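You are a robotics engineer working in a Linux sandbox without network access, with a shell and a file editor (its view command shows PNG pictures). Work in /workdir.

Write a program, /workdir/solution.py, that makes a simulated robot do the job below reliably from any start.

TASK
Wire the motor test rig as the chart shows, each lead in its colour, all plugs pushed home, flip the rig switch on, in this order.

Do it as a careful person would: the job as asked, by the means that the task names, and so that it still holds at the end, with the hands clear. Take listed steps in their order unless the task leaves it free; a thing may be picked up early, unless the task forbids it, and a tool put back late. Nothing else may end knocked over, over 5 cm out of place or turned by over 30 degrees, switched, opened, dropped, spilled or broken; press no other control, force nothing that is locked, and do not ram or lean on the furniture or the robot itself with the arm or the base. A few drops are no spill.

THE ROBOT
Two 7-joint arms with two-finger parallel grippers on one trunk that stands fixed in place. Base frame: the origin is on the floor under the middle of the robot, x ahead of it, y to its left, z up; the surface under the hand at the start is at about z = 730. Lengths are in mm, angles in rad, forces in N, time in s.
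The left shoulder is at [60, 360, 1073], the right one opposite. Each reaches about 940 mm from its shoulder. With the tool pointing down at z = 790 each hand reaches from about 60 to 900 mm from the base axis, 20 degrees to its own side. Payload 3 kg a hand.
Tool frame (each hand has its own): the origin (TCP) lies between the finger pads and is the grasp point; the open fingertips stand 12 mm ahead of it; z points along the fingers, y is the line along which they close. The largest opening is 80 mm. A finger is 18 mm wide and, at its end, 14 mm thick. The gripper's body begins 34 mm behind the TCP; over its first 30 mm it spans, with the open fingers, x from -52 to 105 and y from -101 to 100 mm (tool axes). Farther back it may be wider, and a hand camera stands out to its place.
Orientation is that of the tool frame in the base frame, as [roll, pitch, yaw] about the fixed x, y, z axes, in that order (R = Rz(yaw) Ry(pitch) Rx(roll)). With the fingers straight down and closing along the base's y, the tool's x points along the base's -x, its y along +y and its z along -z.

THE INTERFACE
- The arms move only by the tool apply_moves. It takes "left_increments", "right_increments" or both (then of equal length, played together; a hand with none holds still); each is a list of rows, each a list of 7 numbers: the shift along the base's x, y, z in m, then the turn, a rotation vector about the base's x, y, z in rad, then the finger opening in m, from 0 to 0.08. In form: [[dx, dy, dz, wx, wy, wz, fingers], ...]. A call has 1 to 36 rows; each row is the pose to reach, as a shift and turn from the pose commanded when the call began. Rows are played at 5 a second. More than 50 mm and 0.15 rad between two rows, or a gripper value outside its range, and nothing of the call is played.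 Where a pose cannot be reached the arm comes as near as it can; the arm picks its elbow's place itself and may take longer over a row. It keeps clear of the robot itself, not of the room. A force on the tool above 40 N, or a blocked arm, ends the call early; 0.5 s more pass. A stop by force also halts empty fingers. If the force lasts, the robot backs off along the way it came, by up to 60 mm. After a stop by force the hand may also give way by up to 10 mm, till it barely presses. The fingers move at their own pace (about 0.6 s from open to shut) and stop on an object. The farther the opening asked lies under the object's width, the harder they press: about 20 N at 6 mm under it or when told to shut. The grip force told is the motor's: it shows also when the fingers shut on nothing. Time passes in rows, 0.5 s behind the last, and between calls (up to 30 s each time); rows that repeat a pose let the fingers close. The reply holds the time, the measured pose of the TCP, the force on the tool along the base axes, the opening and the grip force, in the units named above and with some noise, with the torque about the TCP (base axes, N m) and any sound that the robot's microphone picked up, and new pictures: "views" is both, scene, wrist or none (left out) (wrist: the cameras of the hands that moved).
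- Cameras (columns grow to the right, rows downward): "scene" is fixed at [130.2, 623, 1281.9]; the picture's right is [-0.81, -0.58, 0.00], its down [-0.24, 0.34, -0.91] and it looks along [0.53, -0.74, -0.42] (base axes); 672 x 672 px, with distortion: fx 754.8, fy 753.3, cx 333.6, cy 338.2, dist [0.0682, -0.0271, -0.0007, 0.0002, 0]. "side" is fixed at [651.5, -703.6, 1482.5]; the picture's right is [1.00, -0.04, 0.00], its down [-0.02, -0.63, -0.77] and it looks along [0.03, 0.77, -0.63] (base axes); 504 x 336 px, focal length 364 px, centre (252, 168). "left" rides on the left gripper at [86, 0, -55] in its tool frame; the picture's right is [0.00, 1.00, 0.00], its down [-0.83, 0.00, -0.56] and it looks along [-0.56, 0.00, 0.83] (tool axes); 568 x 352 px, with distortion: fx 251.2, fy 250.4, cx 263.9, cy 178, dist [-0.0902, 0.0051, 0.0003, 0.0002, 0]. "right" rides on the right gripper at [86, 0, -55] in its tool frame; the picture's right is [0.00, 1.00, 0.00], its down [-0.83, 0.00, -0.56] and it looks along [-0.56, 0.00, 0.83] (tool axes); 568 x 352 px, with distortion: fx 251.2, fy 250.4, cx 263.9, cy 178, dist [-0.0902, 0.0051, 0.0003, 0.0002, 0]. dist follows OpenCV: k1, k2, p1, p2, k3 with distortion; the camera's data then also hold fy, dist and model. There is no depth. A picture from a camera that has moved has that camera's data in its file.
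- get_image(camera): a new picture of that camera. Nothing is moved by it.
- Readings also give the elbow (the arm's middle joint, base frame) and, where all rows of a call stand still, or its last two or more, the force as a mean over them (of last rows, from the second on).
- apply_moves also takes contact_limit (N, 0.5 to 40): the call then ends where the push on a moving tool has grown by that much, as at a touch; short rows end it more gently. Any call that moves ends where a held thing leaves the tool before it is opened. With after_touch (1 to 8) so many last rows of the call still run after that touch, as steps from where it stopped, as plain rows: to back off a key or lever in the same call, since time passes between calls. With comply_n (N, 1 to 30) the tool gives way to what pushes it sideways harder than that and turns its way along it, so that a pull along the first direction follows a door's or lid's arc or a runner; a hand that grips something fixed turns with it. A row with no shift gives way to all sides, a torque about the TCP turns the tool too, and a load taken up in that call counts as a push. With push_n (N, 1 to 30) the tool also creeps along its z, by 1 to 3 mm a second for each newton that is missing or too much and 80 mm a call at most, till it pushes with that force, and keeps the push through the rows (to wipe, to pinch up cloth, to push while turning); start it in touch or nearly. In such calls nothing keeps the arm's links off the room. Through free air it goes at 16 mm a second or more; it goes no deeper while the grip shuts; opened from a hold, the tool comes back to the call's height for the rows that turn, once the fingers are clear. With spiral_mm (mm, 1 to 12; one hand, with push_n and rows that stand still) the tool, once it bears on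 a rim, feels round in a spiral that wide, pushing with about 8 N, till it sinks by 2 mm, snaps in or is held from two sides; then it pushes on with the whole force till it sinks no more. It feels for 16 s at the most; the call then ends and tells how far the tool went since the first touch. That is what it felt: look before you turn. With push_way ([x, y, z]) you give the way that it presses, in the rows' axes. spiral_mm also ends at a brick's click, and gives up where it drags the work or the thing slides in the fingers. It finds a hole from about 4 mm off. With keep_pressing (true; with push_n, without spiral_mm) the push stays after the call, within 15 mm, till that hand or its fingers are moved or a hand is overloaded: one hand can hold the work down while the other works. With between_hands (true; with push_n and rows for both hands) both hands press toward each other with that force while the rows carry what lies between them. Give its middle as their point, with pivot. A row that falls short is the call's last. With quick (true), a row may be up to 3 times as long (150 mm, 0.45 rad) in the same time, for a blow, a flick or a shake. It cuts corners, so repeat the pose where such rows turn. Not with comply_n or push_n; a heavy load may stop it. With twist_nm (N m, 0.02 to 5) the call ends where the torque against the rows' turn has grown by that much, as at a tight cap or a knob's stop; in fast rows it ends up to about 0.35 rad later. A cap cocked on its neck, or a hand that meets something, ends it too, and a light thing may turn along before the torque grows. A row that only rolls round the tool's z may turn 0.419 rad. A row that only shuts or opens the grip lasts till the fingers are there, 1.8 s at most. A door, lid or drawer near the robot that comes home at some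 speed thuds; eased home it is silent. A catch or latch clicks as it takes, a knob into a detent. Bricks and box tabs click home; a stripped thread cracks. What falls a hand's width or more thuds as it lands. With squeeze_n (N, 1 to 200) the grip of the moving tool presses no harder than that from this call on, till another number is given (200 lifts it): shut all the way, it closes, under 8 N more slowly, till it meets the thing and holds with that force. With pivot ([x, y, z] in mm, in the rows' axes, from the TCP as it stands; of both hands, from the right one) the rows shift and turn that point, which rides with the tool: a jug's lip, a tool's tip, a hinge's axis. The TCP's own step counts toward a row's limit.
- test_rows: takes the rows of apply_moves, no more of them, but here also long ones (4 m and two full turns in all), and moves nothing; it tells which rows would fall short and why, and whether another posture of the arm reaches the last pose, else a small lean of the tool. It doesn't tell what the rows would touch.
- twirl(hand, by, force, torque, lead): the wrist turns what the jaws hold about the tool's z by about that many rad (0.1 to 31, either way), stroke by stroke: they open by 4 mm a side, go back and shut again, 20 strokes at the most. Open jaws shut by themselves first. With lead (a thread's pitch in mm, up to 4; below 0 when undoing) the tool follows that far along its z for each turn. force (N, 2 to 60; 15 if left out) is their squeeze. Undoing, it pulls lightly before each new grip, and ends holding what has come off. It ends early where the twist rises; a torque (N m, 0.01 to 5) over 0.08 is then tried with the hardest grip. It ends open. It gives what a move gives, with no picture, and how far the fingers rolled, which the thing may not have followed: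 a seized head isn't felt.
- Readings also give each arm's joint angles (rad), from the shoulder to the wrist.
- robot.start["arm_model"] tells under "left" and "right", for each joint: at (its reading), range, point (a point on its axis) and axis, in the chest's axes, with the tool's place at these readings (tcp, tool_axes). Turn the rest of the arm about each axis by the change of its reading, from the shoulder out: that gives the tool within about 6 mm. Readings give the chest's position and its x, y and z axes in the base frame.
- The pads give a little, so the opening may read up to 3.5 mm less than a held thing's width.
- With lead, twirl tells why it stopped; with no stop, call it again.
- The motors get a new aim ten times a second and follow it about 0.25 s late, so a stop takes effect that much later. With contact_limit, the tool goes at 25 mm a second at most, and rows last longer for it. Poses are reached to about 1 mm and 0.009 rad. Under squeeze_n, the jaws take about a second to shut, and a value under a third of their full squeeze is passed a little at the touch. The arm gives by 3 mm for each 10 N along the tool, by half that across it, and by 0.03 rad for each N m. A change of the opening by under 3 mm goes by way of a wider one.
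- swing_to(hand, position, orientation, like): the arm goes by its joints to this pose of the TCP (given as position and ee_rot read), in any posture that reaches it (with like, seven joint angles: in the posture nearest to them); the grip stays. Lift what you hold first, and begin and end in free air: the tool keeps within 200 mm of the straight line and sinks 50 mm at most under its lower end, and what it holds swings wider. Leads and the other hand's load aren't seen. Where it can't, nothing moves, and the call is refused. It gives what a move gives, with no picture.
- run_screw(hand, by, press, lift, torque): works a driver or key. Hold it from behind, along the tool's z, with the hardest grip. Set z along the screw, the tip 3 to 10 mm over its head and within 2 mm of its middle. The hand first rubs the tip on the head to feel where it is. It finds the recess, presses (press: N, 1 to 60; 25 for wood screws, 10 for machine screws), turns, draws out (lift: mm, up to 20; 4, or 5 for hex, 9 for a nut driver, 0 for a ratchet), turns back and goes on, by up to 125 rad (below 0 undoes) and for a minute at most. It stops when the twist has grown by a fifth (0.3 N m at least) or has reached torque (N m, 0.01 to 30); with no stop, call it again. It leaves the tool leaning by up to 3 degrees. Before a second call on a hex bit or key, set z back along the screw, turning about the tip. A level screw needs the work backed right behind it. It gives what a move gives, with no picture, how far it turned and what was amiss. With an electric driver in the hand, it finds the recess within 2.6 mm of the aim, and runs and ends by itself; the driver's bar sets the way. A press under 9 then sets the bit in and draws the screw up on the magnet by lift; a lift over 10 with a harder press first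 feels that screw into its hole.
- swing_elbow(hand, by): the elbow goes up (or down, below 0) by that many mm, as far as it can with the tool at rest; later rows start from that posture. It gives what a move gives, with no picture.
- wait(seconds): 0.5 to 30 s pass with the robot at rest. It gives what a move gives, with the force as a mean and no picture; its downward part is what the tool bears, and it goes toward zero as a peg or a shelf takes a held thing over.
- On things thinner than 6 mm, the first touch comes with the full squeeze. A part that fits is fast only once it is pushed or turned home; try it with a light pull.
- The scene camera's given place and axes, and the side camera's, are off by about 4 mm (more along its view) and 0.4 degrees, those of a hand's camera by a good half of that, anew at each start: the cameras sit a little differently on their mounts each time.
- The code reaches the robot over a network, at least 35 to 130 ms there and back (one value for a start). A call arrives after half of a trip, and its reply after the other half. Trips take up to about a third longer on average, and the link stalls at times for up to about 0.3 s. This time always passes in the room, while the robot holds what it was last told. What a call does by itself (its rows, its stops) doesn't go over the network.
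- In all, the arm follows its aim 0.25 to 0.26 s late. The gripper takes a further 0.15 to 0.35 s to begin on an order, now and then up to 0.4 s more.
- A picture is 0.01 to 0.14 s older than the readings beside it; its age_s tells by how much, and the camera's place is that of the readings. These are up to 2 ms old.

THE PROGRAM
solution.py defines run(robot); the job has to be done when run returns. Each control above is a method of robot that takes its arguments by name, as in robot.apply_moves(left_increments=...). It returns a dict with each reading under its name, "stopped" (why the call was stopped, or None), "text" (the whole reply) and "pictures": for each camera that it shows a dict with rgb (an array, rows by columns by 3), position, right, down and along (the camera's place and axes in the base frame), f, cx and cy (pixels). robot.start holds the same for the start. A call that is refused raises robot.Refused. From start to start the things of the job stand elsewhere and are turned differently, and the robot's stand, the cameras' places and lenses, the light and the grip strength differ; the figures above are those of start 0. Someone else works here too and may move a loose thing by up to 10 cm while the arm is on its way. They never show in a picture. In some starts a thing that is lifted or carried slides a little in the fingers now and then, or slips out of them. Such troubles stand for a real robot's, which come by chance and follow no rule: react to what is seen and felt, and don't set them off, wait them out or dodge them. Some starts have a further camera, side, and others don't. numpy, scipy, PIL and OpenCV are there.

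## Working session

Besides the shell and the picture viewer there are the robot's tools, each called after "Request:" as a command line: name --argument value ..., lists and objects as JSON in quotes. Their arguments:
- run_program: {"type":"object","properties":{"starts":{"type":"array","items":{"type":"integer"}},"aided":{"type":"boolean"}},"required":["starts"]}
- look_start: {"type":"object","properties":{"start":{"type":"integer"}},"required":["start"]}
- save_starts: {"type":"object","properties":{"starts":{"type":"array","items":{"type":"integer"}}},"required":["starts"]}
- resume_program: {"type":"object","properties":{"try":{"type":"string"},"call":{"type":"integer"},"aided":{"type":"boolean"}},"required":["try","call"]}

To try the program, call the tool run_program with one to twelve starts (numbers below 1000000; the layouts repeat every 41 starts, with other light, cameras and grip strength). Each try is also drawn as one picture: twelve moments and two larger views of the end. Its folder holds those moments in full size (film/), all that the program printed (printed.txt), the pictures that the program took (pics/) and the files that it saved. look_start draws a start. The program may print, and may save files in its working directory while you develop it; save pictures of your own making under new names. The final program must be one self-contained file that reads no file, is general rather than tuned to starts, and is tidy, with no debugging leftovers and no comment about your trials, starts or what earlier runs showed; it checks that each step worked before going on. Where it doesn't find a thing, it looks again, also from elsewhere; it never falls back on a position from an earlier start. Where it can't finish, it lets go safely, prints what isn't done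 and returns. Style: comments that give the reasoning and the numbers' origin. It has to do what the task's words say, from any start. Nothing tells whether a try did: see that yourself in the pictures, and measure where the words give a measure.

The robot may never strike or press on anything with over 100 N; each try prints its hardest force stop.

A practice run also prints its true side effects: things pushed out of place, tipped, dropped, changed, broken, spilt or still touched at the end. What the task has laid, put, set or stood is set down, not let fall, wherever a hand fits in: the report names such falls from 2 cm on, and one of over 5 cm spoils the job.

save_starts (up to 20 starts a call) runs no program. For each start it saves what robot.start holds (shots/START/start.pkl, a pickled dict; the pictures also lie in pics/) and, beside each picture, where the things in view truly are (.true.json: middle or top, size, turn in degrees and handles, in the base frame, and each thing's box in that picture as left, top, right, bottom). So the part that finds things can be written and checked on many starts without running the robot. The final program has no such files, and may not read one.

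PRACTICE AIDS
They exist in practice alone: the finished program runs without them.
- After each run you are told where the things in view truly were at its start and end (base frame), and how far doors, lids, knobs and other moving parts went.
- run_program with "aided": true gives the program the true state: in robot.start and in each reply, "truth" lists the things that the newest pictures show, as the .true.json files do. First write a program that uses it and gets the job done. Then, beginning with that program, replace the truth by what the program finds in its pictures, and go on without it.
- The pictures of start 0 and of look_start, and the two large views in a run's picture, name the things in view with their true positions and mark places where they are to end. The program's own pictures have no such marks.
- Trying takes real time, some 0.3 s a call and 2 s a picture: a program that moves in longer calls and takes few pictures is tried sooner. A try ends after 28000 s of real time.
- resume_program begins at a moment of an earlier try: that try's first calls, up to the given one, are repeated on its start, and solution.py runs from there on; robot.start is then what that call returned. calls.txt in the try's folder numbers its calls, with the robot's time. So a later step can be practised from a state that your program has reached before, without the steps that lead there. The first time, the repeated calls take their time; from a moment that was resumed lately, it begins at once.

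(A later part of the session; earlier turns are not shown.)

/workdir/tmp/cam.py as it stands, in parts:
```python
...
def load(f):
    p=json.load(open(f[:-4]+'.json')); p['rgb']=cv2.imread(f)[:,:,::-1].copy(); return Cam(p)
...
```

View /workdir/tmp/a.png

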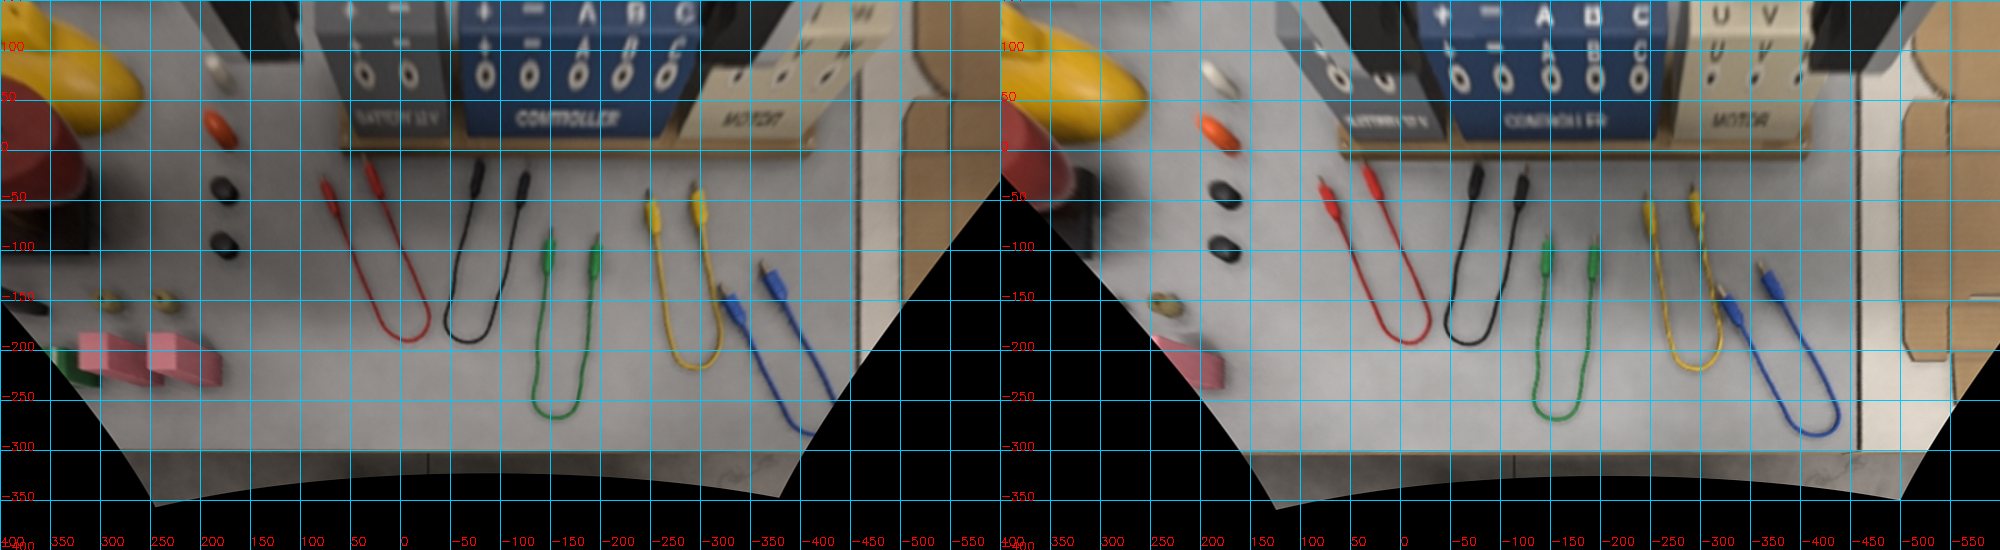

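View /workdir/tmp/b.png

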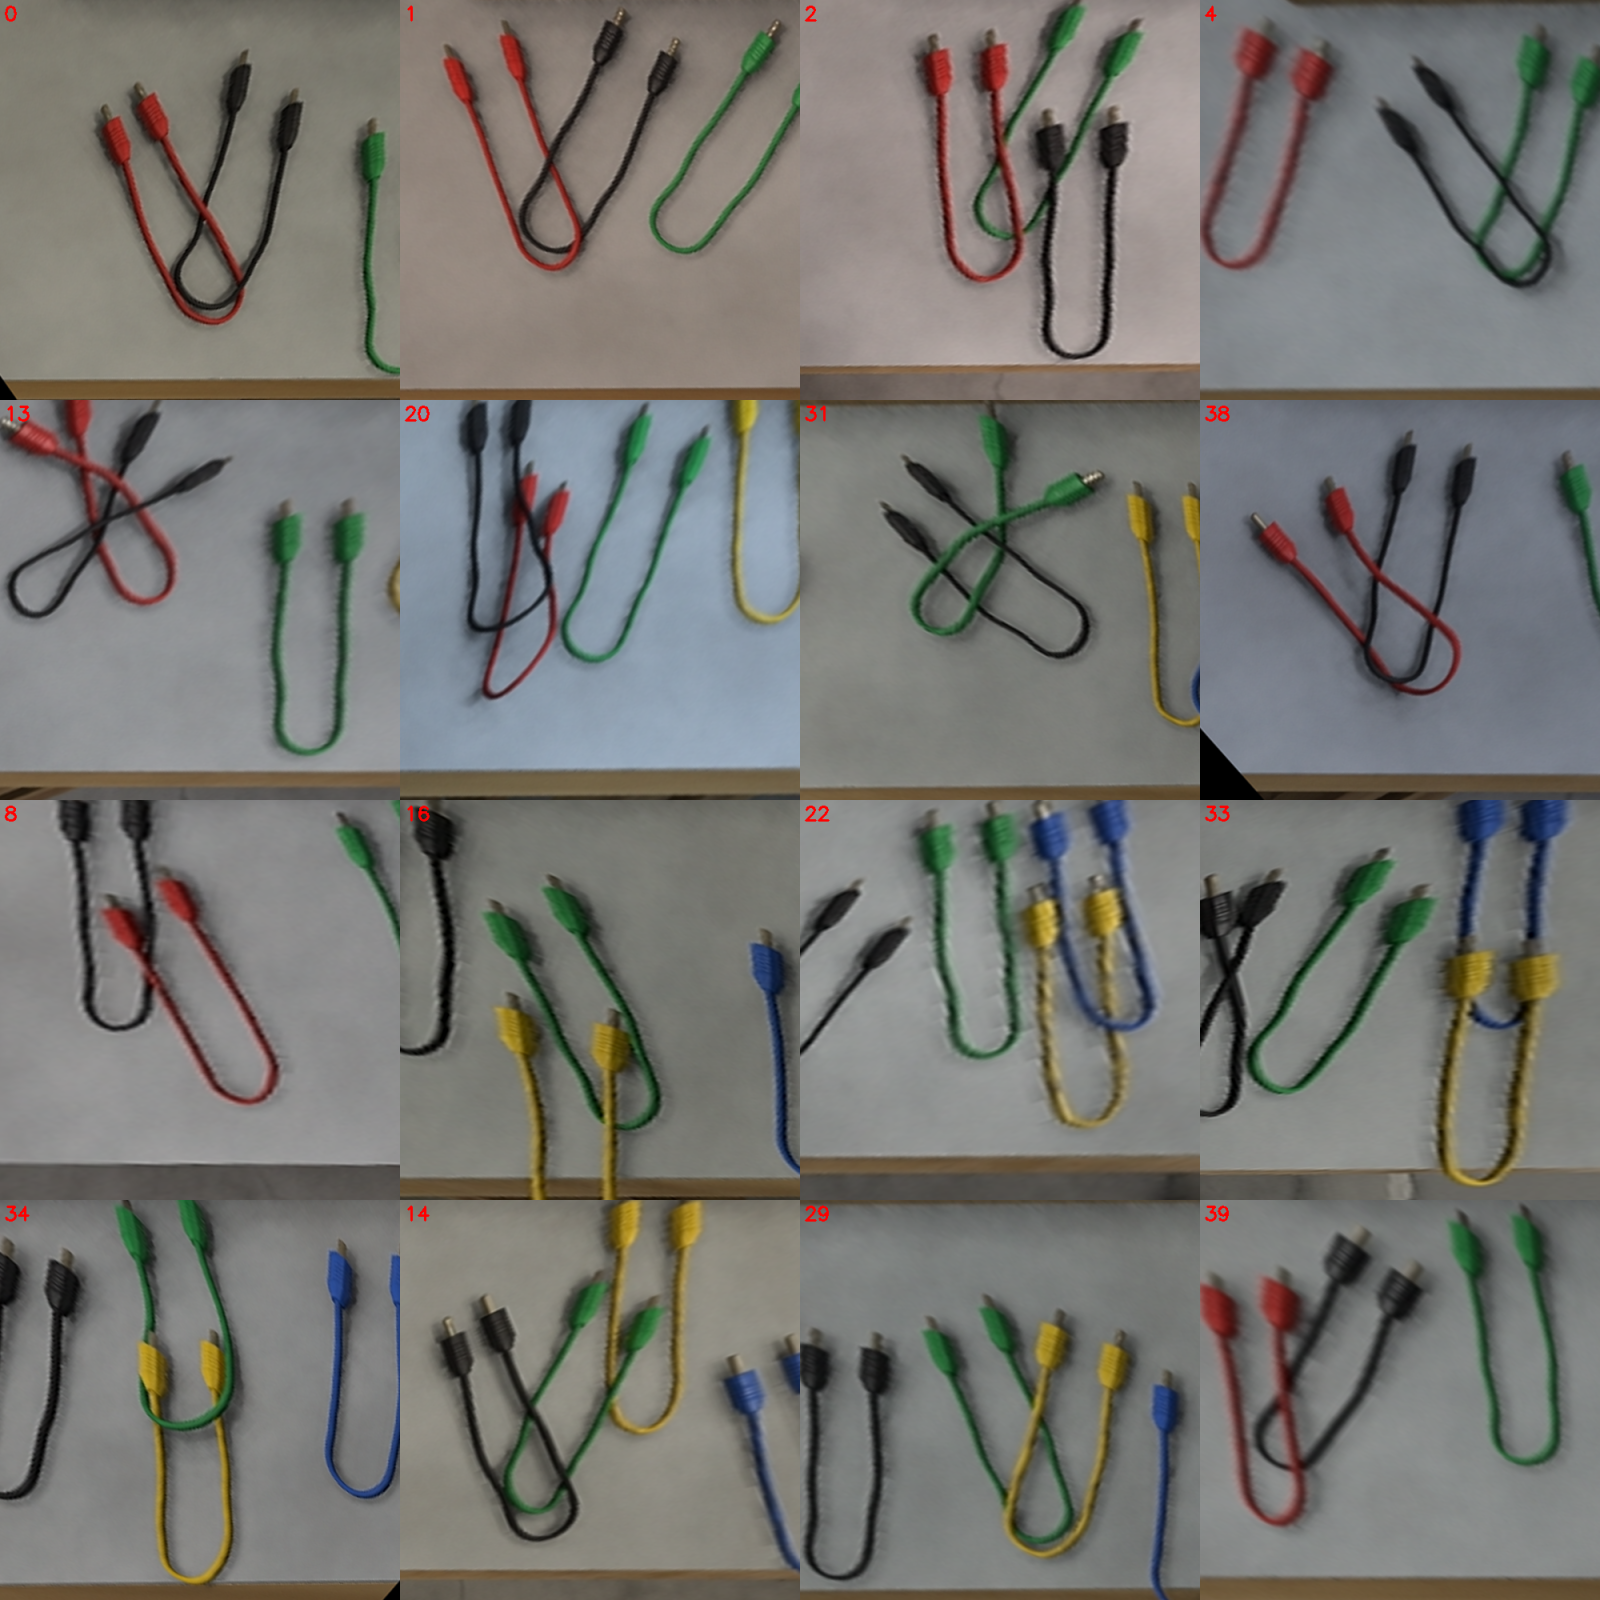

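```bash
cd /workdir; for s in 1 2; do echo == $s; sed -e 's/the commanded pose[^[]*//' -e 's/stopped in row//' -e 's/the force on the tool//' runs/005_start$s/printed.txt | grep -v "^    \['" | tail -n +3| grep -v "823\.\]" | awk '{print substr($0,1,250)}' | sed -E 's/err (\[[^]]*\]) \[[^]]*\]/e\1/; s/  +/ /g' | head -48; done
```

```text
== 1
16.7 cal left [799. 12. 904.6] e[-18.4 1. -11.8] F [-0.2, 0.2, -1.0] g 80.2 0.0 None None [0.363, 1.271, 0.272, 0.49, -0.227, 1.428, 0.168]
34.2 cal right [ 799. -148. 904.6] e[-5.1 0.6 -3.7] F [-0.2, 0.4, -1.4] g 80.1 0.0 None None [0.199, 1.26, 0.253, 0.461, -0.183, 1.625, 0.38]
37.9 survey right [ 681.9 -244.5 878.8] e[-4.5 1.4 -2.3] F [-0.8, -0.6, 0.2] g 80.1 0.1 None None [-0.028, 0.653, 0.243, 1.614, -0.094, 1.189, 0.309]
green [([-48.0, -162.0, 736.0], -35, 90), ([-74.0, -200.0, 736.0], -35, 90)]
40.8 hover right [690.5 -89.1 834.4] e[-3.1 1.2 -2.6] F [-0.1, 0.6, 0.3] g 24.1 0.1 None None [0.449, 0.679, -0.017, 1.759, -0.356, 0.606, 1.401]
45.3 down right [690.5 -89.1 744.4] e[-3.9 -0.8 0.1] F [-0.3, 0.4, 0.0] g 24.1 0.1 7 (right hand): changed by as much as was asked; [0.471, 0.862, -0.052, 1.698, -0.374, 0.485, 1.442]
46.4 grip right [686.6 -89.9 744.5] e[ 0.1 -0.3 -0.2] F [-0.1, -0.6, -0.3] g 10.3 38.1 None None [0.419, 0.864, 0.0, 1.686, -0.358, 0.51, 1.339]
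 in hand [([-27.0, 0.0, -1.0], 0, 90)]
55.5 push right [ 734.8 -222. 791.8] e[19.7 0.6 0.3] F [0.0, -0.3, 0.3] g 10.3 37.7 11 (right hand): it sank and bears again, or is held from two sides; [0.012, 0.815, 0.199, 1.677, -0.368, 0.492, 0.443]
 after [([-45.0, 169.0, -47.0], 45, 90), ([-7.0, 0.0, 0.0], 0, 90)]
green [([-45.0, -160.0, 736.0], 45, 90)]
69.6 grip right [718.5 -54.5 744.4] e[-0.4 0.7 0.8] F [0.1, -0.5, 0.3] g 10.0 38.3 None None [0.244, 0.967, 0.213, 1.539, -0.431, 0.483, 0.483]
 in hand [([-27.0, 0.0, -1.0], 0, 91), ([-7.0, -95.0, 0.0], 0, 90)]
78.9 push right [ 734.8 -127. 791.8] e[19.7 0.4 0.4] F [-1.8, 0.8, 0.6] g 10.0 38.2 11 (right hand): it sank and bears again, or is held from two sides; [0.164, 0.883, 0.192, 1.538, -0.367, 0.583, 0.562]
 after [([-8.0, 0.0, 0.0], 0, 91), ([-7.0, -95.0, 0.0], 0, 90)]
yellow [([-115.0, -267.0, 736.0], 15, 90), ([-103.0, -312.0, 736.0], 15, 90)]
92.5 grip right [ 660.5 -206.7 744.4] e[ 0.9 -0.9 0.4] F [-0.3, -0.5, -0.1] g 10.0 38.3 None None [0.049, 0.74, 0.155, 2.012, -0.415, 0.209, 0.288]
 in hand [([-29.0, 1.0, -1.0], 0, 90)]
101.2 push right [ 734.8 -186. 791.8] e[21.1 0.4 0.6] F [-2.0, -0.1, 0.0] g 10.0 37.7 11 (right hand): it sank and bears again, or is held from two sides; [0.124, 0.833, 0.138, 1.63, -0.288, 0.515, 0.447]
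 after [([-89.0, 81.0, -47.0], 52, 90), ([-8.0, 0.0, 0.0], 0, 89)]
yellow [([-89.0, -212.0, 736.0], 52, 90)]
115.2 grip right [ 676.2 -109.7 744.4] e[0.1 0.3 2.5] F [0.7, 0.0, 5.3] g 9.7 37.5 None None [0.08, 0.841, 0.284, 1.827, -0.377, 0.33, -0.182]
 in hand [([-28.0, 0.0, -2.0], 0, 89), ([-8.0, -131.0, 0.0], 0, 91)]
126.2 push right [734.8 -55. 791.8] e[20.4 0.3 3.3] F [-0.7, 0.8, -1.7] g 9.6 37.9 11 (right hand): it sank and bears again, or is held from two sides; [0.374, 0.953, 0.065, 1.374, -0.201, 0.674, 0.552]
 after [([-8.0, 0.0, 0.0], 0, 89), ([-8.0, -131.0, 0.0], 0, 91)]
blue [([-54.0, -376.0, 736.0], 0, 90), ([-54.0, -422.0, 736.0], 0, 90)]
139.9 grip right [ 709.3 -314.9 744.4] e[0.3 0.6 0.2] F [0.1, 0.2, -0.8] g 10.0 38.1 None None [0.049, 0.782, 0.016, 1.904, -0.113, 0.257, 0.183]
 in hand [([-29.0, 0.0, 1.0], 0, 91)]
149.6 push right [ 734.8 -258. 791.8] e[22.2 0.1 -0.1] F [-2.2, 0.4, -0.5] g 10.0 37.6 11 (right hand): it sank and bears again, or is held from two sides; [0.117, 0.794, 0.031, 1.696, -0.103, 0.478, 0.222]
 after [([-26.0, -11.0, -47.0], -33, 90), ([-7.0, 0.0, 0.0], 0, 91)]
blue [([-26.0, -376.0, 736.0], -33, 90)]
161.0 down right [ 737.3 -268.4 744.4] e[-0.5 -0.1 53.1] F [-0.6, 0.3, 1.0] g 24.3 0.0 4 (right hand): changed by as much as was asked; [0.143, 0.73, -0.009, 1.81, -0.093, 0.414, 0.297]
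162.2 grip right [ 736.8 -268.5 797.5] e[0.3 0.6 0.4] F [-1.2, 1.3, 3.2] g 0.1 27.8 None None [0.141, 0.728, -0.007, 1.815, -0.087, 0.403, 0.3]
 in hand [([-8.0, -167.0, 0.0], 0, 91)]
185.4 push right [734.8 -91. 791.8] e[24.1 -3.7 10.1] F [-7.4, 4.9, -3.4] g 0.1 27.8 None None [0.393, 0.895, -0.023, 1.464, -0.145, 0.621, 0.483]
187.3 right [757.9 -94.7 801.9] e[ 0.8 -6.6 0.7] F [-8.1, -7.1, 0.6] g 21.1 0.1 None None [0.374, 0.88, -0.012, 1.501, -0.133, 0.578, 0.476]
188.6 after right [748.9 -94.7 861.9] e[ 3.4 -2.1 1.5] F [-0.3, 0.4, 0.5] g 22.2 0.1 None None [0.38, 0.75, -0.007, 1.562, -0.127, 0.641, 0.475]
 after [([-26.0, -179.0, -47.0], -36, 90), ([-8.0, -167.0, 0.0], 0, 91)]
191.7 right [ 430 -430 1000] e[ 4. -1.7 0.9] F [-0.4, 0.0, -0.9] g 79.7 0.2 None None [-0.01, -0.433, -0.185, 2.707, -0.099, 0.846, -0.108]
black [([-40.0, -49.0, 736.0], -24, 90), ([-62.0, -90.0, 736.0], -24, 90)]
204.8 grip left [701.9 19.8 744.4] e[-0.3 -0.7 -0.7] F [0.0, -0.5, -1.1] g 10.1 38.0 None None [0.328, 0.965, 0.175, 1.543, -0.332, 0.466, 0.258]
 in hand [([-31.0, 0.0, 0.0], 0, 91)]
214.7 push left [734.8 -15. 791.8] e[21.4 0.3 -0.1] F [0.2, 0.6, 0.3] g 10.1 38.4 11 (left hand): it sank and bears again, or is held from two sides; [0.447, 1.079, 0.093, 1.145, -0.253, 0.777, 0.651]
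 after [([-29.0, 78.0, -47.0], -11, 90), ([-8.0, 0.0, 0.0], 0, 90)]
black [([-29.0, -44.0, 736.0], -11, 90)]
226.8 down left [734.3 63.9 744.4] e[ 1.1 -0.7 9.8] F [-2.5, 0.6, 2.8] g 24.3 0.2 7 (left hand): changed by as much as was asked; [0.346, 0.962, 0.082, 1.499, -0.25, 0.497, 0.461]
228.0 grip left [735.4 63.2 754.2] e[-0.5 -0.4 1. ] F [-0.6, -0.4, 3.6] g 0.0 27.5 None None [0.34, 0.96, 0.089, 1.496, -0.248, 0.508, 0.45]
 in hand [([-8.0, -99.0, 0.0], 0, 90)]
== 2
green [([-45.0, -81.0, 736.0], -24, 90), ([-65.0, -122.0, 736.0], -24, 90)]
40.5 grip right [498.9 87.8 744.4] e[ 0.7 -0.8 -0.3] F [-0.4, 0.0, 0.4] g 10.2 23.6 None None [0.721, 0.759, 0.082, 1.885, -0.539, 0.485, 1.689]
 in hand [([-30.0, 0.0, 1.0], 0, 94)]
50.6 push right [ 534.8 -122. 791.8] e[22.4 0.3 -0.3] F [-0.9, 0.8, 1.7] g 10.2 22.7 11 (right hand): it sank and bears again, or is held from two sides; [0.183, 0.506, 0.215, 2.251, -0.557, 0.302, 0.89]
 after [([-59.0, 248.0, -47.0], 58, 90), ([-8.0, 0.0, 0.0], 0, 91)]
green [([-59.0, -81.0, 736.0], 58, 90)]
67.1 grip left [504.9 123.1 744.4] e[1.3 0.4 0. ] F [-0.5, 0.5, 0.9] g 10.5 23.1 None None [0.094, 0.592, 0.307, 2.278, -1.14, 0.347, 1.876]
 in hand [([-35.0, 0.0, 0.0], -8, 114), ([-8.0, -95.0, 0.0], 0, 91)]
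89.9 push left [534.8 -27. 791.8] e[14.1 -0.9 1.3] F [-9.2, 2.1, -0.1] g 10.7 23.0 None None [0.187, 0.709, 0.494, 1.95, -0.904, 0.567, 1.335]
 after [([-23.0, 9.0, -41.0], 0, 88), ([-8.0, -95.0, 0.0], 0, 91)]
yellow [([-119.0, -249.0, 736.0], -2, 90), ([-122.0, -291.0, 736.0], 0, 90)]
107.3 down right [441.3 -84. 744.4] e[-0.2 -0.7 2.9] F [-0.1, -0.3, 1.6] g 23.7 0.1 7 (right hand): changed by as much as was asked; [0.522, 0.513, -0.019, 2.409, -1.114, 0.099, 1.607]
108.5 grip right [441.1 -84.7 747.3] e[0.2 1.1 0.1] F [1.8, 0.5, 3.3] g 10.3 22.6 None None [0.517, 0.515, -0.016, 2.409, -1.11, 0.093, 1.604]
 in hand [([-28.0, 1.0, -4.0], 0, 91)]
119.1 push right [534.8 -86. 791.8] e[20.8 0.2 2.9] F [-1.0, 1.2, -0.2] g 10.3 23.3 11 (right hand): it sank and bears again, or is held from two sides; [0.197, 0.532, 0.258, 2.204, -0.658, 0.321, 1.023]
 after [([-105.0, 38.0, -47.0], 27, 90), ([-8.0, 0.0, 0.0], 0, 91)]
yellow [([-105.0, -255.0, 736.0], 27, 90)]
131.4 down right [459. -51.1 744.4] e[ 0.5 -0.5 9. ] F [-0.2, -0.6, 2.2] g 23.6 0.2 7 (right hand): changed by as much as was asked; [0.422, 0.55, 0.101, 2.354, -0.922, 0.073, 0.953]
132.6 grip right [459.5 -51.6 753.4] e[-0.7 0. 0.3] F [-0.2, -1.8, 4.7] g 0.1 18.6 None None [0.445, 0.548, 0.077, 2.356, -0.942, 0.058, 0.969]
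 in hand [([-8.0, -131.0, 0.0], 0, 91)]
149.5 push right [534.8 45. 791.8] e[23.8 -3.1 3.9] F [-3.1, -1.9, 1.9] g 0.5 0.7 11 (right hand): passed its limit at 40 N (the readings are from after the stop); [0.469, 0.661, 0.202, 1.943, -0.578, 0.431, 1.129]
 after [([-87.0, -86.0, -47.0], 42, 90), ([-8.0, -131.0, 0.0], 0, 91)]
blue [([-87.0, -336.0, 736.0], 11, 90), ([-77.0, -381.0, 736.0], 11, 90)]
163.0 grip right [ 486.4 -175.4 744.4] e[-0.3 0.9 1. ] F [-0.2, 0.3, 0.0] g 10.4 22.9 None None [0.478, 0.525, -0.182, 2.501, -0.712, -0.103, 0.834]
 in hand [([-27.0, -1.0, 0.0], 0, 91)]
171.9 push right [ 534.8 -158. 791.8] e[21.4 0. 0.7] F [-1.9, 0.6, 0.3] g 10.3 23.0 11 (right hand): it sank and bears again, or is held from two sides; [0.213, 0.468, 0.119, 2.328, -0.527, 0.208, 0.824]
 after [([-58.0, 69.0, -47.0], 31, 90), ([-7.0, 0.0, 0.0], 0, 91)]
blue [([-58.0, -296.0, 736.0], 31, 90)]
185.8 grip right [505.8 -91.5 744.4] e[0.4 0. 2.4] F [-1.9, -0.4, 3.6] g 10.6 22.7 None None [0.471, 0.578, -0.016, 2.344, -0.593, 0.023, 0.668]
189.0 carry right [515.8 9. 809.8] e[ 4.3 -19.5 -8. ] F [3.3, -38.2, -7.9] g 11.3 23.2 None None [0.586, 0.515, 0.051, 2.171, -0.461, 0.356, 1.08]
189.9 pre right [534.8 9. 791.8] e[-11.8 -25.2 4.3] F [-0.2, -17.8, -3.0] g 10.7 23.3 2 (right hand): passed its limit at 45 N (the readings are from after the stop); [0.588, 0.527, 0.04, 2.164, -0.457, 0.361, 1.086]
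 in hand [([-40.0, -26.0, 2.0], -2, 90), ([-8.0, -167.0, 0.0], 0, 91)]
195.2 push right [523. -16.2 796.1] e[ 23. -12.4 -1.9] F [-5.5, -3.3, -0.6] g 10.6 22.8 11 (right hand): it sank and bears again, or is held from two sides; [0.475, 0.553, 0.099, 2.147, -0.433, 0.311, 0.918]
198.3 after right [536. -28.6 854.2] e[ -1.9 -7.3 -16. ] F [-5.2, -10.8, -26.8] g 24.1 6.3 None None [0.48, 0.419, 0.11, 2.218, -0.382, 0.386, 0.93]
 after [([-19.0, -38.0, -2.0], 2, 96), ([-8.0, -167.0, 0.0], 0, 91)]
199.3 right [ 430 -430 1000] e[ 91.2 361.3 -154.8] F [0.3, -1.4, -9.9] g 22.0 0.1 3 (right hand): passed its limit at 54 N (the readings are from after the stop); [0.396, 0.346, 0.148, 2.325, -0.314, 0.344, 0.826]
202.9 survey left [481.9 64.5 878.8] e[-3.7 38.8 0.5] F [0.2, -1.3, -0.5] g 79.5 0.1 5 (right hand): passed its limit at 60 N (the readings are from after the stop) (hand on the other arm); [-0.29, 0.358, 0.778, 2.246, -
black [([-104.0, -221.0, 736.0], 54, 90), ([-86.0, -237.0, 737.0], 22, 98)]
204.1 hover left [477.8 -32.6 834.4] e[ 3.7 115.2 36.5] F [-0.9, 1.7, 1.2] g 56.7 0.0 3 (left hand): passed its limit at 46 N (the readings are from after the stop) (hand on the other arm); [-0.211, 0.346, 0.74, 2.293, -
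205.2 down left [477.8 -32.6 744.4] e[ 4.1 113. 123.1] F [-0.3, -0.5, -0.2] g 24.5 0.1 1 (left hand): changed by as much as was asked (hand on the other arm); [-0.194, 0.353, 0.728, 2.295, -0.093, 0.702, 0.724]
207.0 grip left [481.9 80.4 867.5] e[-0.1 0.1 1. ] F [-1.5, 2.0, 0.1] g 0.0 16.0 None None [0.133, 0.232, 0.44, 2.421, -0.613, 0.468, 1.499]
209.8 carry left [515.8 85. 809.8] e[-24.9 -2.3 68.8] F [0.4, 0.9, 0.3] g 13.9 0.0 5 (left hand): passed its limit at 40 N (the readings are from after the stop); [0.101, 0.218, 0.457, 2.414, -0.564, 0.461, 1.267]
210.9 pre left [534.8 85. 791.8] e[-37.5 -2. 73.4] F [0.0, 0.3, -0.5] g 0.1 0.0 3 (left hand): passed its limit at 40 N (the readings are from after the stop); [0.099, 0.264, 0.435, 2.405, -0.616, 0.405, 1.251]
 in hand []
221.7 push left [497.3 83. 865.2] e[80.5 4.4 0.2] F [-0.7, 0.1, 0.3] g 0.1 0.0 None None [0.016, 0.408, 0.431, 2.225, -0.599, 0.36, 0.948]
 after [([-104.0, -99.0, -47.0], 54, 90), ([-86.0, -115.0, -46.0], 22, 98)]
black [([-104.0, -221.0, 736.0], 54, 90), ([-86.0, -237.0, 737.0], 22, 98)]
lost
```

```bash
mkdir -p /workdir/src; cd /workdir; cat > src/p1_base.py <<'E'
import cv2
import numpy as np
from scipy import ndimage
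from scipy.optimize import least_squares
from scipy.spatial import cKDTree
from scipy.spatial.transform import Rotation

# --------------------------------------------------------------------------------------
# Sizes, in mm.  The rig frame has its origin on the bench under the middle of the socket
# row; X points into the sockets, Y to the left, Z up.  The sizes of the rig, the leads and
# the hand are measured in rectified hand-camera pictures, unless they are marked as given.
# --------------------------------------------------------------------------------------
BENCH_Z = 730.0                 # given, and only a first guess: the sockets refine it
SOCKET_NAMES = ("battery +", "battery -", "controller +", "controller -",
                "A", "B", "C", "U", "V", "W")
SOCKET_Y = np.array([189.0, 153, 90, 54, 14, -22, -58, -117, -153, -189])
SOCKET_Z = 53.0
SOCKETS = np.c_[np.zeros(10), SOCKET_Y, np.full(10, SOCKET_Z)]
# What a hand must not touch: X from, X to, Y from, Y to, top.
RIG_BLOCKS = ((-10, 85, -230, 232, 8),        # base board
              (0, 72, -214, 216, 76),         # the three housings
              (27, 70, -35, 65, 90),          # heat sink
              (30, 68, -200, -125, 113),      # motor
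              (42, 58, 158, 184, 90),         # switch knob, in either position
              (85, 400, -400, 400, 60),       # the chart, which leans back
              (130, 400, -400, 400, 330))
KNOB = np.array([50.0, 176.0, 83.0])          # middle of the switch knob when off
KNOB_TRAVEL = 10.0                            # towards -Y, where the housing says ON

PLUG_RADIUS = 5.5
PLUG_BARREL = 21.0              # from the shoulder (the face that meets the socket) backwards
PLUG_LENGTH = 30.0              # barrel and taper
PIN_LENGTH = 15.0
CABLE_RADIUS = 2.0
CABLE_LENGTH = 300.0
COLOURS = ("red", "black", "yellow", "blue", "green")
HUES = {"red": 0.0, "yellow": 47.0, "green": 135.0, "blue": 220.0}      # degrees

FINGER_TIP = 12.0               # given: fingertips ahead of the TCP
FINGER_HALF_WIDTH = 9.0         # given
FINGER_THICKNESS = 14.0         # given
CAMERA_IN_TOOL = np.array([86.0, 0.0, -55.0])                           # given
TOOL_DOWN = np.diag([-1.0, 1.0, -1.0])                                  # given
SIDE = {"left": 1.0, "right": -1.0}


class Trouble(Exception):
    """Something that ends the job; the text says what."""


def unit(v):
    return v / np.maximum(np.linalg.norm(v, axis=-1, keepdims=True), 1e-9)


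def wrap(angle):
    return (angle + np.pi) % (2 * np.pi) - np.pi


def heading(yaw, pitch=0.0):
    return np.array([np.cos(yaw) * np.cos(pitch), np.sin(yaw) * np.cos(pitch), np.sin(pitch)])


def about_z(yaw):
    return Rotation.from_euler("z", yaw).as_matrix()


def tool_axes(yaw, tilt):
    """Fingers down, leaning their tips forward by tilt; the camera trails behind the heading."""
    return about_z(yaw) @ Rotation.from_euler("y", -tilt).as_matrix() @ TOOL_DOWN


def ramp(x, low, high):
    return np.clip((x - low) / (high - low), 0.0, 1.0)


def grid(*axes):
    return np.stack(np.meshgrid(*axes, indexing="ij"), -1)


class Frame:
    """An upright frame (origin, yaw) in the base frame."""

    def __init__(self, origin=(0.0, 0.0, 0.0), yaw=0.0):
        self.origin, self.yaw, self.axes = np.array(origin, float), float(yaw), about_z(yaw)

    def to_base(self, points):
        return np.asarray(points, float) @ self.axes.T + self.origin

    def from_base(self, points):
        return (np.asarray(points, float) - self.origin) @ self.axes


# --------------------------------------------------------------------------------------
# Pictures
# --------------------------------------------------------------------------------------
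class View:
    """A hand-camera picture, with its camera placed in a chosen frame."""

    def __init__(self, reply, hand):
        picture = reply["pictures"][hand]
        self.hand = hand
        self.rgb = np.asarray(picture["rgb"], np.float32)
        self.grey = self.rgb.mean(axis=2)
        self.lens = np.array([[picture["f"], 0, picture["cx"]],
                              [0, picture.get("fy", picture["f"]), picture["cy"]], [0, 0, 1.0]])
        self.dist = np.array(picture.get("dist", np.zeros(5)), float)
        u, _, vt = np.linalg.svd(np.array([picture[k] for k in ("right", "down", "along")], float))
        self.told = np.array(picture["position"], float), u @ vt
        self.tool = (np.array(reply[hand + "_position"], float),
                     Rotation.from_euler("xyz", reply[hand + "_ee_rot"]).as_matrix())
        self.opening = reply[hand + "_grip_width"]
        self.place(Frame(), np.zeros(6))
        self.clear = self.off_fingers(margin=3.5)
        self.maps = None

    def place(self, frame, mount):
        """mount is the camera's error on the hand: shift and turn in the camera's own axes."""
        position, axes = self.told
        self.position = frame.from_base(position + mount[:3] @ axes)
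        self.axes = Rotation.from_rotvec(mount[3:]).as_matrix() @ axes @ frame.axes
        self.tcp, self.tcp_axes = frame.from_base(self.tool[0]), frame.axes.T @ self.tool[1]
        return self

    def project(self, points):
        q = (np.asarray(points, float) - self.position) @ self.axes.T
        depth = np.maximum(q[..., 2], 1e-3)
        # Far outside the picture the lens formula folds back, so it is cut off there.
        x, y = np.clip(q[..., 0] / depth, -1.7, 1.7), np.clip(q[..., 1] / depth, -1.2, 1.2)
        k1, k2, p1, p2, k3 = self.dist
        r2 = x * x + y * y
        radial = 1 + r2 * (k1 + r2 * (k2 + r2 * k3))
        u = x * radial + 2 * p1 * x * y + p2 * (r2 + 2 * x * x)
        v = y * radial + p1 * (r2 + 2 * y * y) + 2 * p2 * x * y
        return np.stack([u * self.lens[0, 0] + self.lens[0, 2],
                         v * self.lens[1, 1] + self.lens[1, 2]], -1)

    def on_plane(self, pixels, axis, value):
        """Where the rays through the pixels meet the plane on which coordinate axis is value."""
        pixels = np.asarray(pixels, float).reshape(-1, 1, 2)
        flat = cv2.undistortPointsIter(pixels, self.lens, self.dist, None, None, (3, 20, 1e-5))
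        rays = np.c_[flat.reshape(-1, 2), np.ones(len(pixels))] @ self.axes
        return self.position + rays * ((value - self.position[axis]) / rays[:, axis])[:, None]

    def sample(self, points, *images):
        """The images' values where the points appear; 0 outside the picture."""
        pixels = self.project(points).astype(np.float32)
        shape, count = pixels.shape[:-1], pixels.size // 2
        rows = np.resize(pixels, (-(-count // 1024), 1024, 2))      # remap limits its width
        values = [cv2.remap(image, rows, None, cv2.INTER_LINEAR) for image in images]
        return [v.reshape((-1,) + v.shape[2:])[:count].reshape(shape + v.shape[2:])
                for v in values]

    def off_fingers(self, margin):
        """1 where the picture shows the room, 0 where it may show the hand's own fingers."""
        mask = np.ones(self.grey.shape, np.float32)
        inner = self.opening / 2 - margin
        tip = [(y, z) for y in (inner, inner + FINGER_THICKNESS + 2 * margin)
               for z in (FINGER_TIP + margin, -10)]
        shank = tip[1::2] + [(inner + 9, -25), (inner + 26 + 2 * margin, -25),
                             (inner + 9, -50), (inner + 26 + 2 * margin, -50)]
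        for sign in (-1, 1):
            for outline in (tip, shank):
                corners = np.array([(x, sign * y, z) for y, z in outline for x in (-11, 11)])
                pixels = self.project(self.tcp + corners @ self.tcp_axes.T)
                cv2.fillConvexPoly(mask, cv2.convexHull(pixels.round().astype(np.int32)), 0.0)
        mask[[0, -1]] = mask[:, [0, -1]] = 0
        return mask


# --------------------------------------------------------------------------------------
# The rig: found by its row of ten sockets, each a dark hole in a light ring
# --------------------------------------------------------------------------------------
def find_rig(views):
    """A first estimate of the rig frame from distant views, or None."""
    step = 2.0
    xs, ys = np.arange(400, 950, step), np.arange(-600, 600, step)
    spots = grid(xs, ys, [BENCH_Z + SOCKET_Z])[:, :, 0]
    turn = np.arange(8) * np.pi / 4
    circle = np.c_[np.zeros(8), np.cos(turn), np.sin(turn)]
    likeness = np.zeros(spots.shape[:2], np.float32)
    for view in views:
        light = np.log(view.grey + 10)
        hole, clear = view.sample(spots, light, view.clear)
        ring = np.array([view.sample(spots + 5.3 * c, light)[0] for c in circle])
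        wall = np.array([view.sample(spots + 11 * c, light)[0] for c in circle[[0, 4, 5, 6, 7]]])
        # A ring is lighter than its hole all the way round, and no darker than the housing.
        contrast = np.sort(ring, axis=0)[1] - hole + np.minimum(ring.mean(0) - wall.mean(0), 0)
        likeness = np.maximum(likeness, np.clip(contrast, 0, 0.25) / 0.25 * (clear > 0.99))
    likeness = ndimage.maximum_filter(likeness, (5, 3))
    best = (0.0, None)
    for yaw in np.arange(-0.5, 0.501, 0.01):
        def row_sum(offsets):
            shifts = np.round(np.outer(offsets, [-np.sin(yaw), np.cos(yaw)]) / step).astype(int)
            return sum(np.roll(likeness, -s, (0, 1)) for s in shifts)
        # Print and fins answer everywhere; sockets answer only at their own spacing.
        score = row_sum(SOCKET_Y) - row_sum((SOCKET_Y[1:] + SOCKET_Y[:-1]) / 2)
        score = ndimage.gaussian_filter(score, 1.0)
        i, j = np.unravel_index(score.argmax(), score.shape)
        if score[i, j] > best[0]:
            best = (score[i, j], Frame((xs[i], ys[j], BENCH_Z), yaw))
    return best[1] if best[0] > 4.0 else None


def find_sockets(view, reach):
    """{socket number: pixel} for the empty sockets seen within reach mm of where they belong."""
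    step, radius = 0.25, 9.0              # the ring ends at 7.5 mm and its label begins at 9.5
    half = int(radius / step)
    rings = np.hypot(*np.mgrid[-half:half + 1, -half:half + 1]) * step
    bands = [((rings >= r) & (rings < r + 1)).astype(np.float32) for r in np.arange(radius)]
    disc = sum(bands)
    span = np.arange(-(reach + radius), reach + radius + step / 2, step)
    found = {}
    for number, socket in enumerate(SOCKETS):
        patch, clear = view.sample(socket + grid([0.0], span, span)[0], view.grey, view.clear)

        def mean(image, kernel):
            return cv2.matchTemplate(image, kernel / kernel.sum(), cv2.TM_CCORR)
        # The middle is where most of the patch's variance is explained by the radius alone.
        patch = patch - patch.mean()
        means, level = [mean(patch, band) for band in bands], mean(patch, disc)
        explained = sum(band.sum() * (m - level) ** 2 for band, m in zip(bands, means)) / disc.sum()
        score = explained / (mean(patch * patch, disc) - level ** 2 + 4)
        score *= (means[5] - means[0] > 6) & (mean(clear, disc) > 0.999)
        i, j = np.unravel_index(score.argmax(), score.shape)
        around = score[max(i - 1, 0):i + 2, max(j - 1, 0):j + 2]
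        if score[i, j] < 0.7 or around.shape != (3, 3) or around.min() <= 0:
            continue
        peak = [k + (a - c) / (2 * (a - 2 * b + c) - 1e-9)
                for k, (a, b, c) in ((i, around[:, 1]), (j, around[1]))]
        found[number] = view.project(socket + np.r_[0, np.array(peak) * step - reach])
    return found


def fit_rig(views, frame, mounts):
    """Fit the rig frame and both cameras' mounting errors to the sockets in all views.

    Views from different hand orientations tell the two apart.  The mounts are held towards
    zero by their given spread, a good half of 4 mm and 0.4 degrees.
    Returns the frame, the mounts and how many sightings agree with them for each hand.
    """
    spread = np.tile([2.5, 2.5, 3.5, 0.005, 0.005, 0.005], 2)
    pixel_noise = 0.2

    def unpack(p):
        errors = p[4:] * spread
        return Frame(p[:3], p[3] / 200), {"left": errors[:6], "right": errors[6:]}

    def misses(p):
        rig, errors = unpack(p)
        return [view.place(rig, errors[view.hand]).project(SOCKETS[k]) - pixel
                for view, k, pixel in sightings]

    p = np.r_[frame.origin, frame.yaw * 200, np.r_[mounts["left"], mounts["right"]] / spread]
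    for reach in (12.0, 3.0):
        frame, mounts = unpack(p)
        sightings = []
        for view in views:
            found = find_sockets(view.place(frame, mounts[view.hand]), reach)
            if found:
                sightings.append((view, list(found), np.array(list(found.values()))))
        if not sightings:
            return frame, mounts, dict.fromkeys(SIDE, 0)
        p = least_squares(lambda q: np.r_[np.vstack(misses(q)).ravel() / pixel_noise, q[4:]],
                          p, loss="soft_l1", f_scale=2.0).x
    agree = dict.fromkeys(SIDE, 0)
    for (view, _, _), miss in zip(sightings, misses(p)):
        agree[view.hand] += int((np.linalg.norm(miss, axis=1) < 1.0).sum())
    return (*unpack(p), agree)
E
cat > tmp/t_rig.py <<'E'
import sys,pickle,time,glob,json; sys.path.insert(0,'src')
from p1_base import *
np.set_printoptions(precision=2,suppress=True,linewidth=200)
for run in sys.argv[1:]:
    L=pickle.load(open(run+'/log.pkl','rb'))
    sw=[x for x in L[0]['truth'] if 'switch' in x['name']][0]['centre']; true=np.array([sw[0]-50,sw[1]-176,730])
    t=time.time()
    f=find_rig([View(r,r['hand']) for r in L if r['tag']=='over']); t1=time.time()
    V=[View(r,r['hand']) for r in L if r['tag']=='cal']
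    f2,m,ag=fit_rig(V,f,{h:np.zeros(6) for h in SIDE})
    print(run,f.origin-true,round(f.yaw,3),'|',f2.origin-true,round(f2.yaw,4),ag,round(t1-t,1),round(time.time()-t1,1))
    print('  ',*[np.r_[m[h][:3],m[h][3:]*57.3] for h in SIDE])
    res={k:[] for k in range(10)}
    for v in V:
        for k,px in find_sockets(v,3).items(): res[k].append(v.on_plane(px,0,0)[0]-SOCKETS[k])
    print('  dy',np.array([np.mean(res[k],0)[1] for k in res]),'\n  dz',np.array([np.mean(res[k],0)[2] for k in res]),'\n  sd',np.array([np.std(res[k],0).max() for k in res]))
E
python3 tmp/t_rig.py runs/005_start*
```

```text
runs/005_start1 [-2. -1.  0.] 0.0 | [-0.27  0.45  1.96] 0.0012 {'left': 28, 'right': 28} 1.4 1.8
   [-0.47 -0.02  3.37  0.26 -0.13  0.13] [ 0.38  2.51 -0.13  0.32 -0.04  0.2 ]
  dy [ 0.11  0.19 -0.01 -0.06 -0.06  0.   -0.12 -0.26 -0.06  0.01] 
  dz [-0.16 -0.15 -0.01  0.02  0.09  0.14 -0.   -0.37 -0.15 -0.05] 
  sd [0.73 0.58 0.43 0.35 0.39 0.42 0.44 0.77 0.8  0.8 ]
runs/005_start10 [-2. -1.  0.] 0.0 | [-0.    0.13  0.71] -0.0007 {'left': 23, 'right': 23} 1.0 1.7
   [-0.35  0.32 -1.37  0.14 -0.15  0.13] [-0.76  0.51 -1.3   0.31 -0.13 -0.  ]
  dy [ 0.09  0.13  0.02 -0.03 -0.04 -0.01  0.01 -0.32 -0.04 -0.01] 
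  dz [-0.04 -0.06  0.   -0.03 -0.01  0.    0.06 -0.25  0.    0.06] 
  sd [0.09 0.19 0.11 0.19 0.21 0.17 0.2  0.48 0.18 0.17]
runs/005_start2 [ 0. -3.  0.] 0.0 | [-0.52  0.25 -1.89] 0.0019 {'left': 24, 'right': 24} 0.8 1.7
   [ 1.05 -2.91  3.98  0.01 -0.15  0.14] [-0.27 -0.92 -6.94  0.23 -0.28  0.31]
  dy [ 0.18  0.1  -0.02  0.   -0.03 -0.01  0.   -0.32 -0.59 -0.04] 
  dz [-0.06 -0.09 -0.03 -0.02  0.01  0.04  0.09 -0.26 -0.19 -0.  ] 
  sd [0.24 0.18 0.17 0.29 0.3  0.28 0.28 0.58 0.92 0.32]
```

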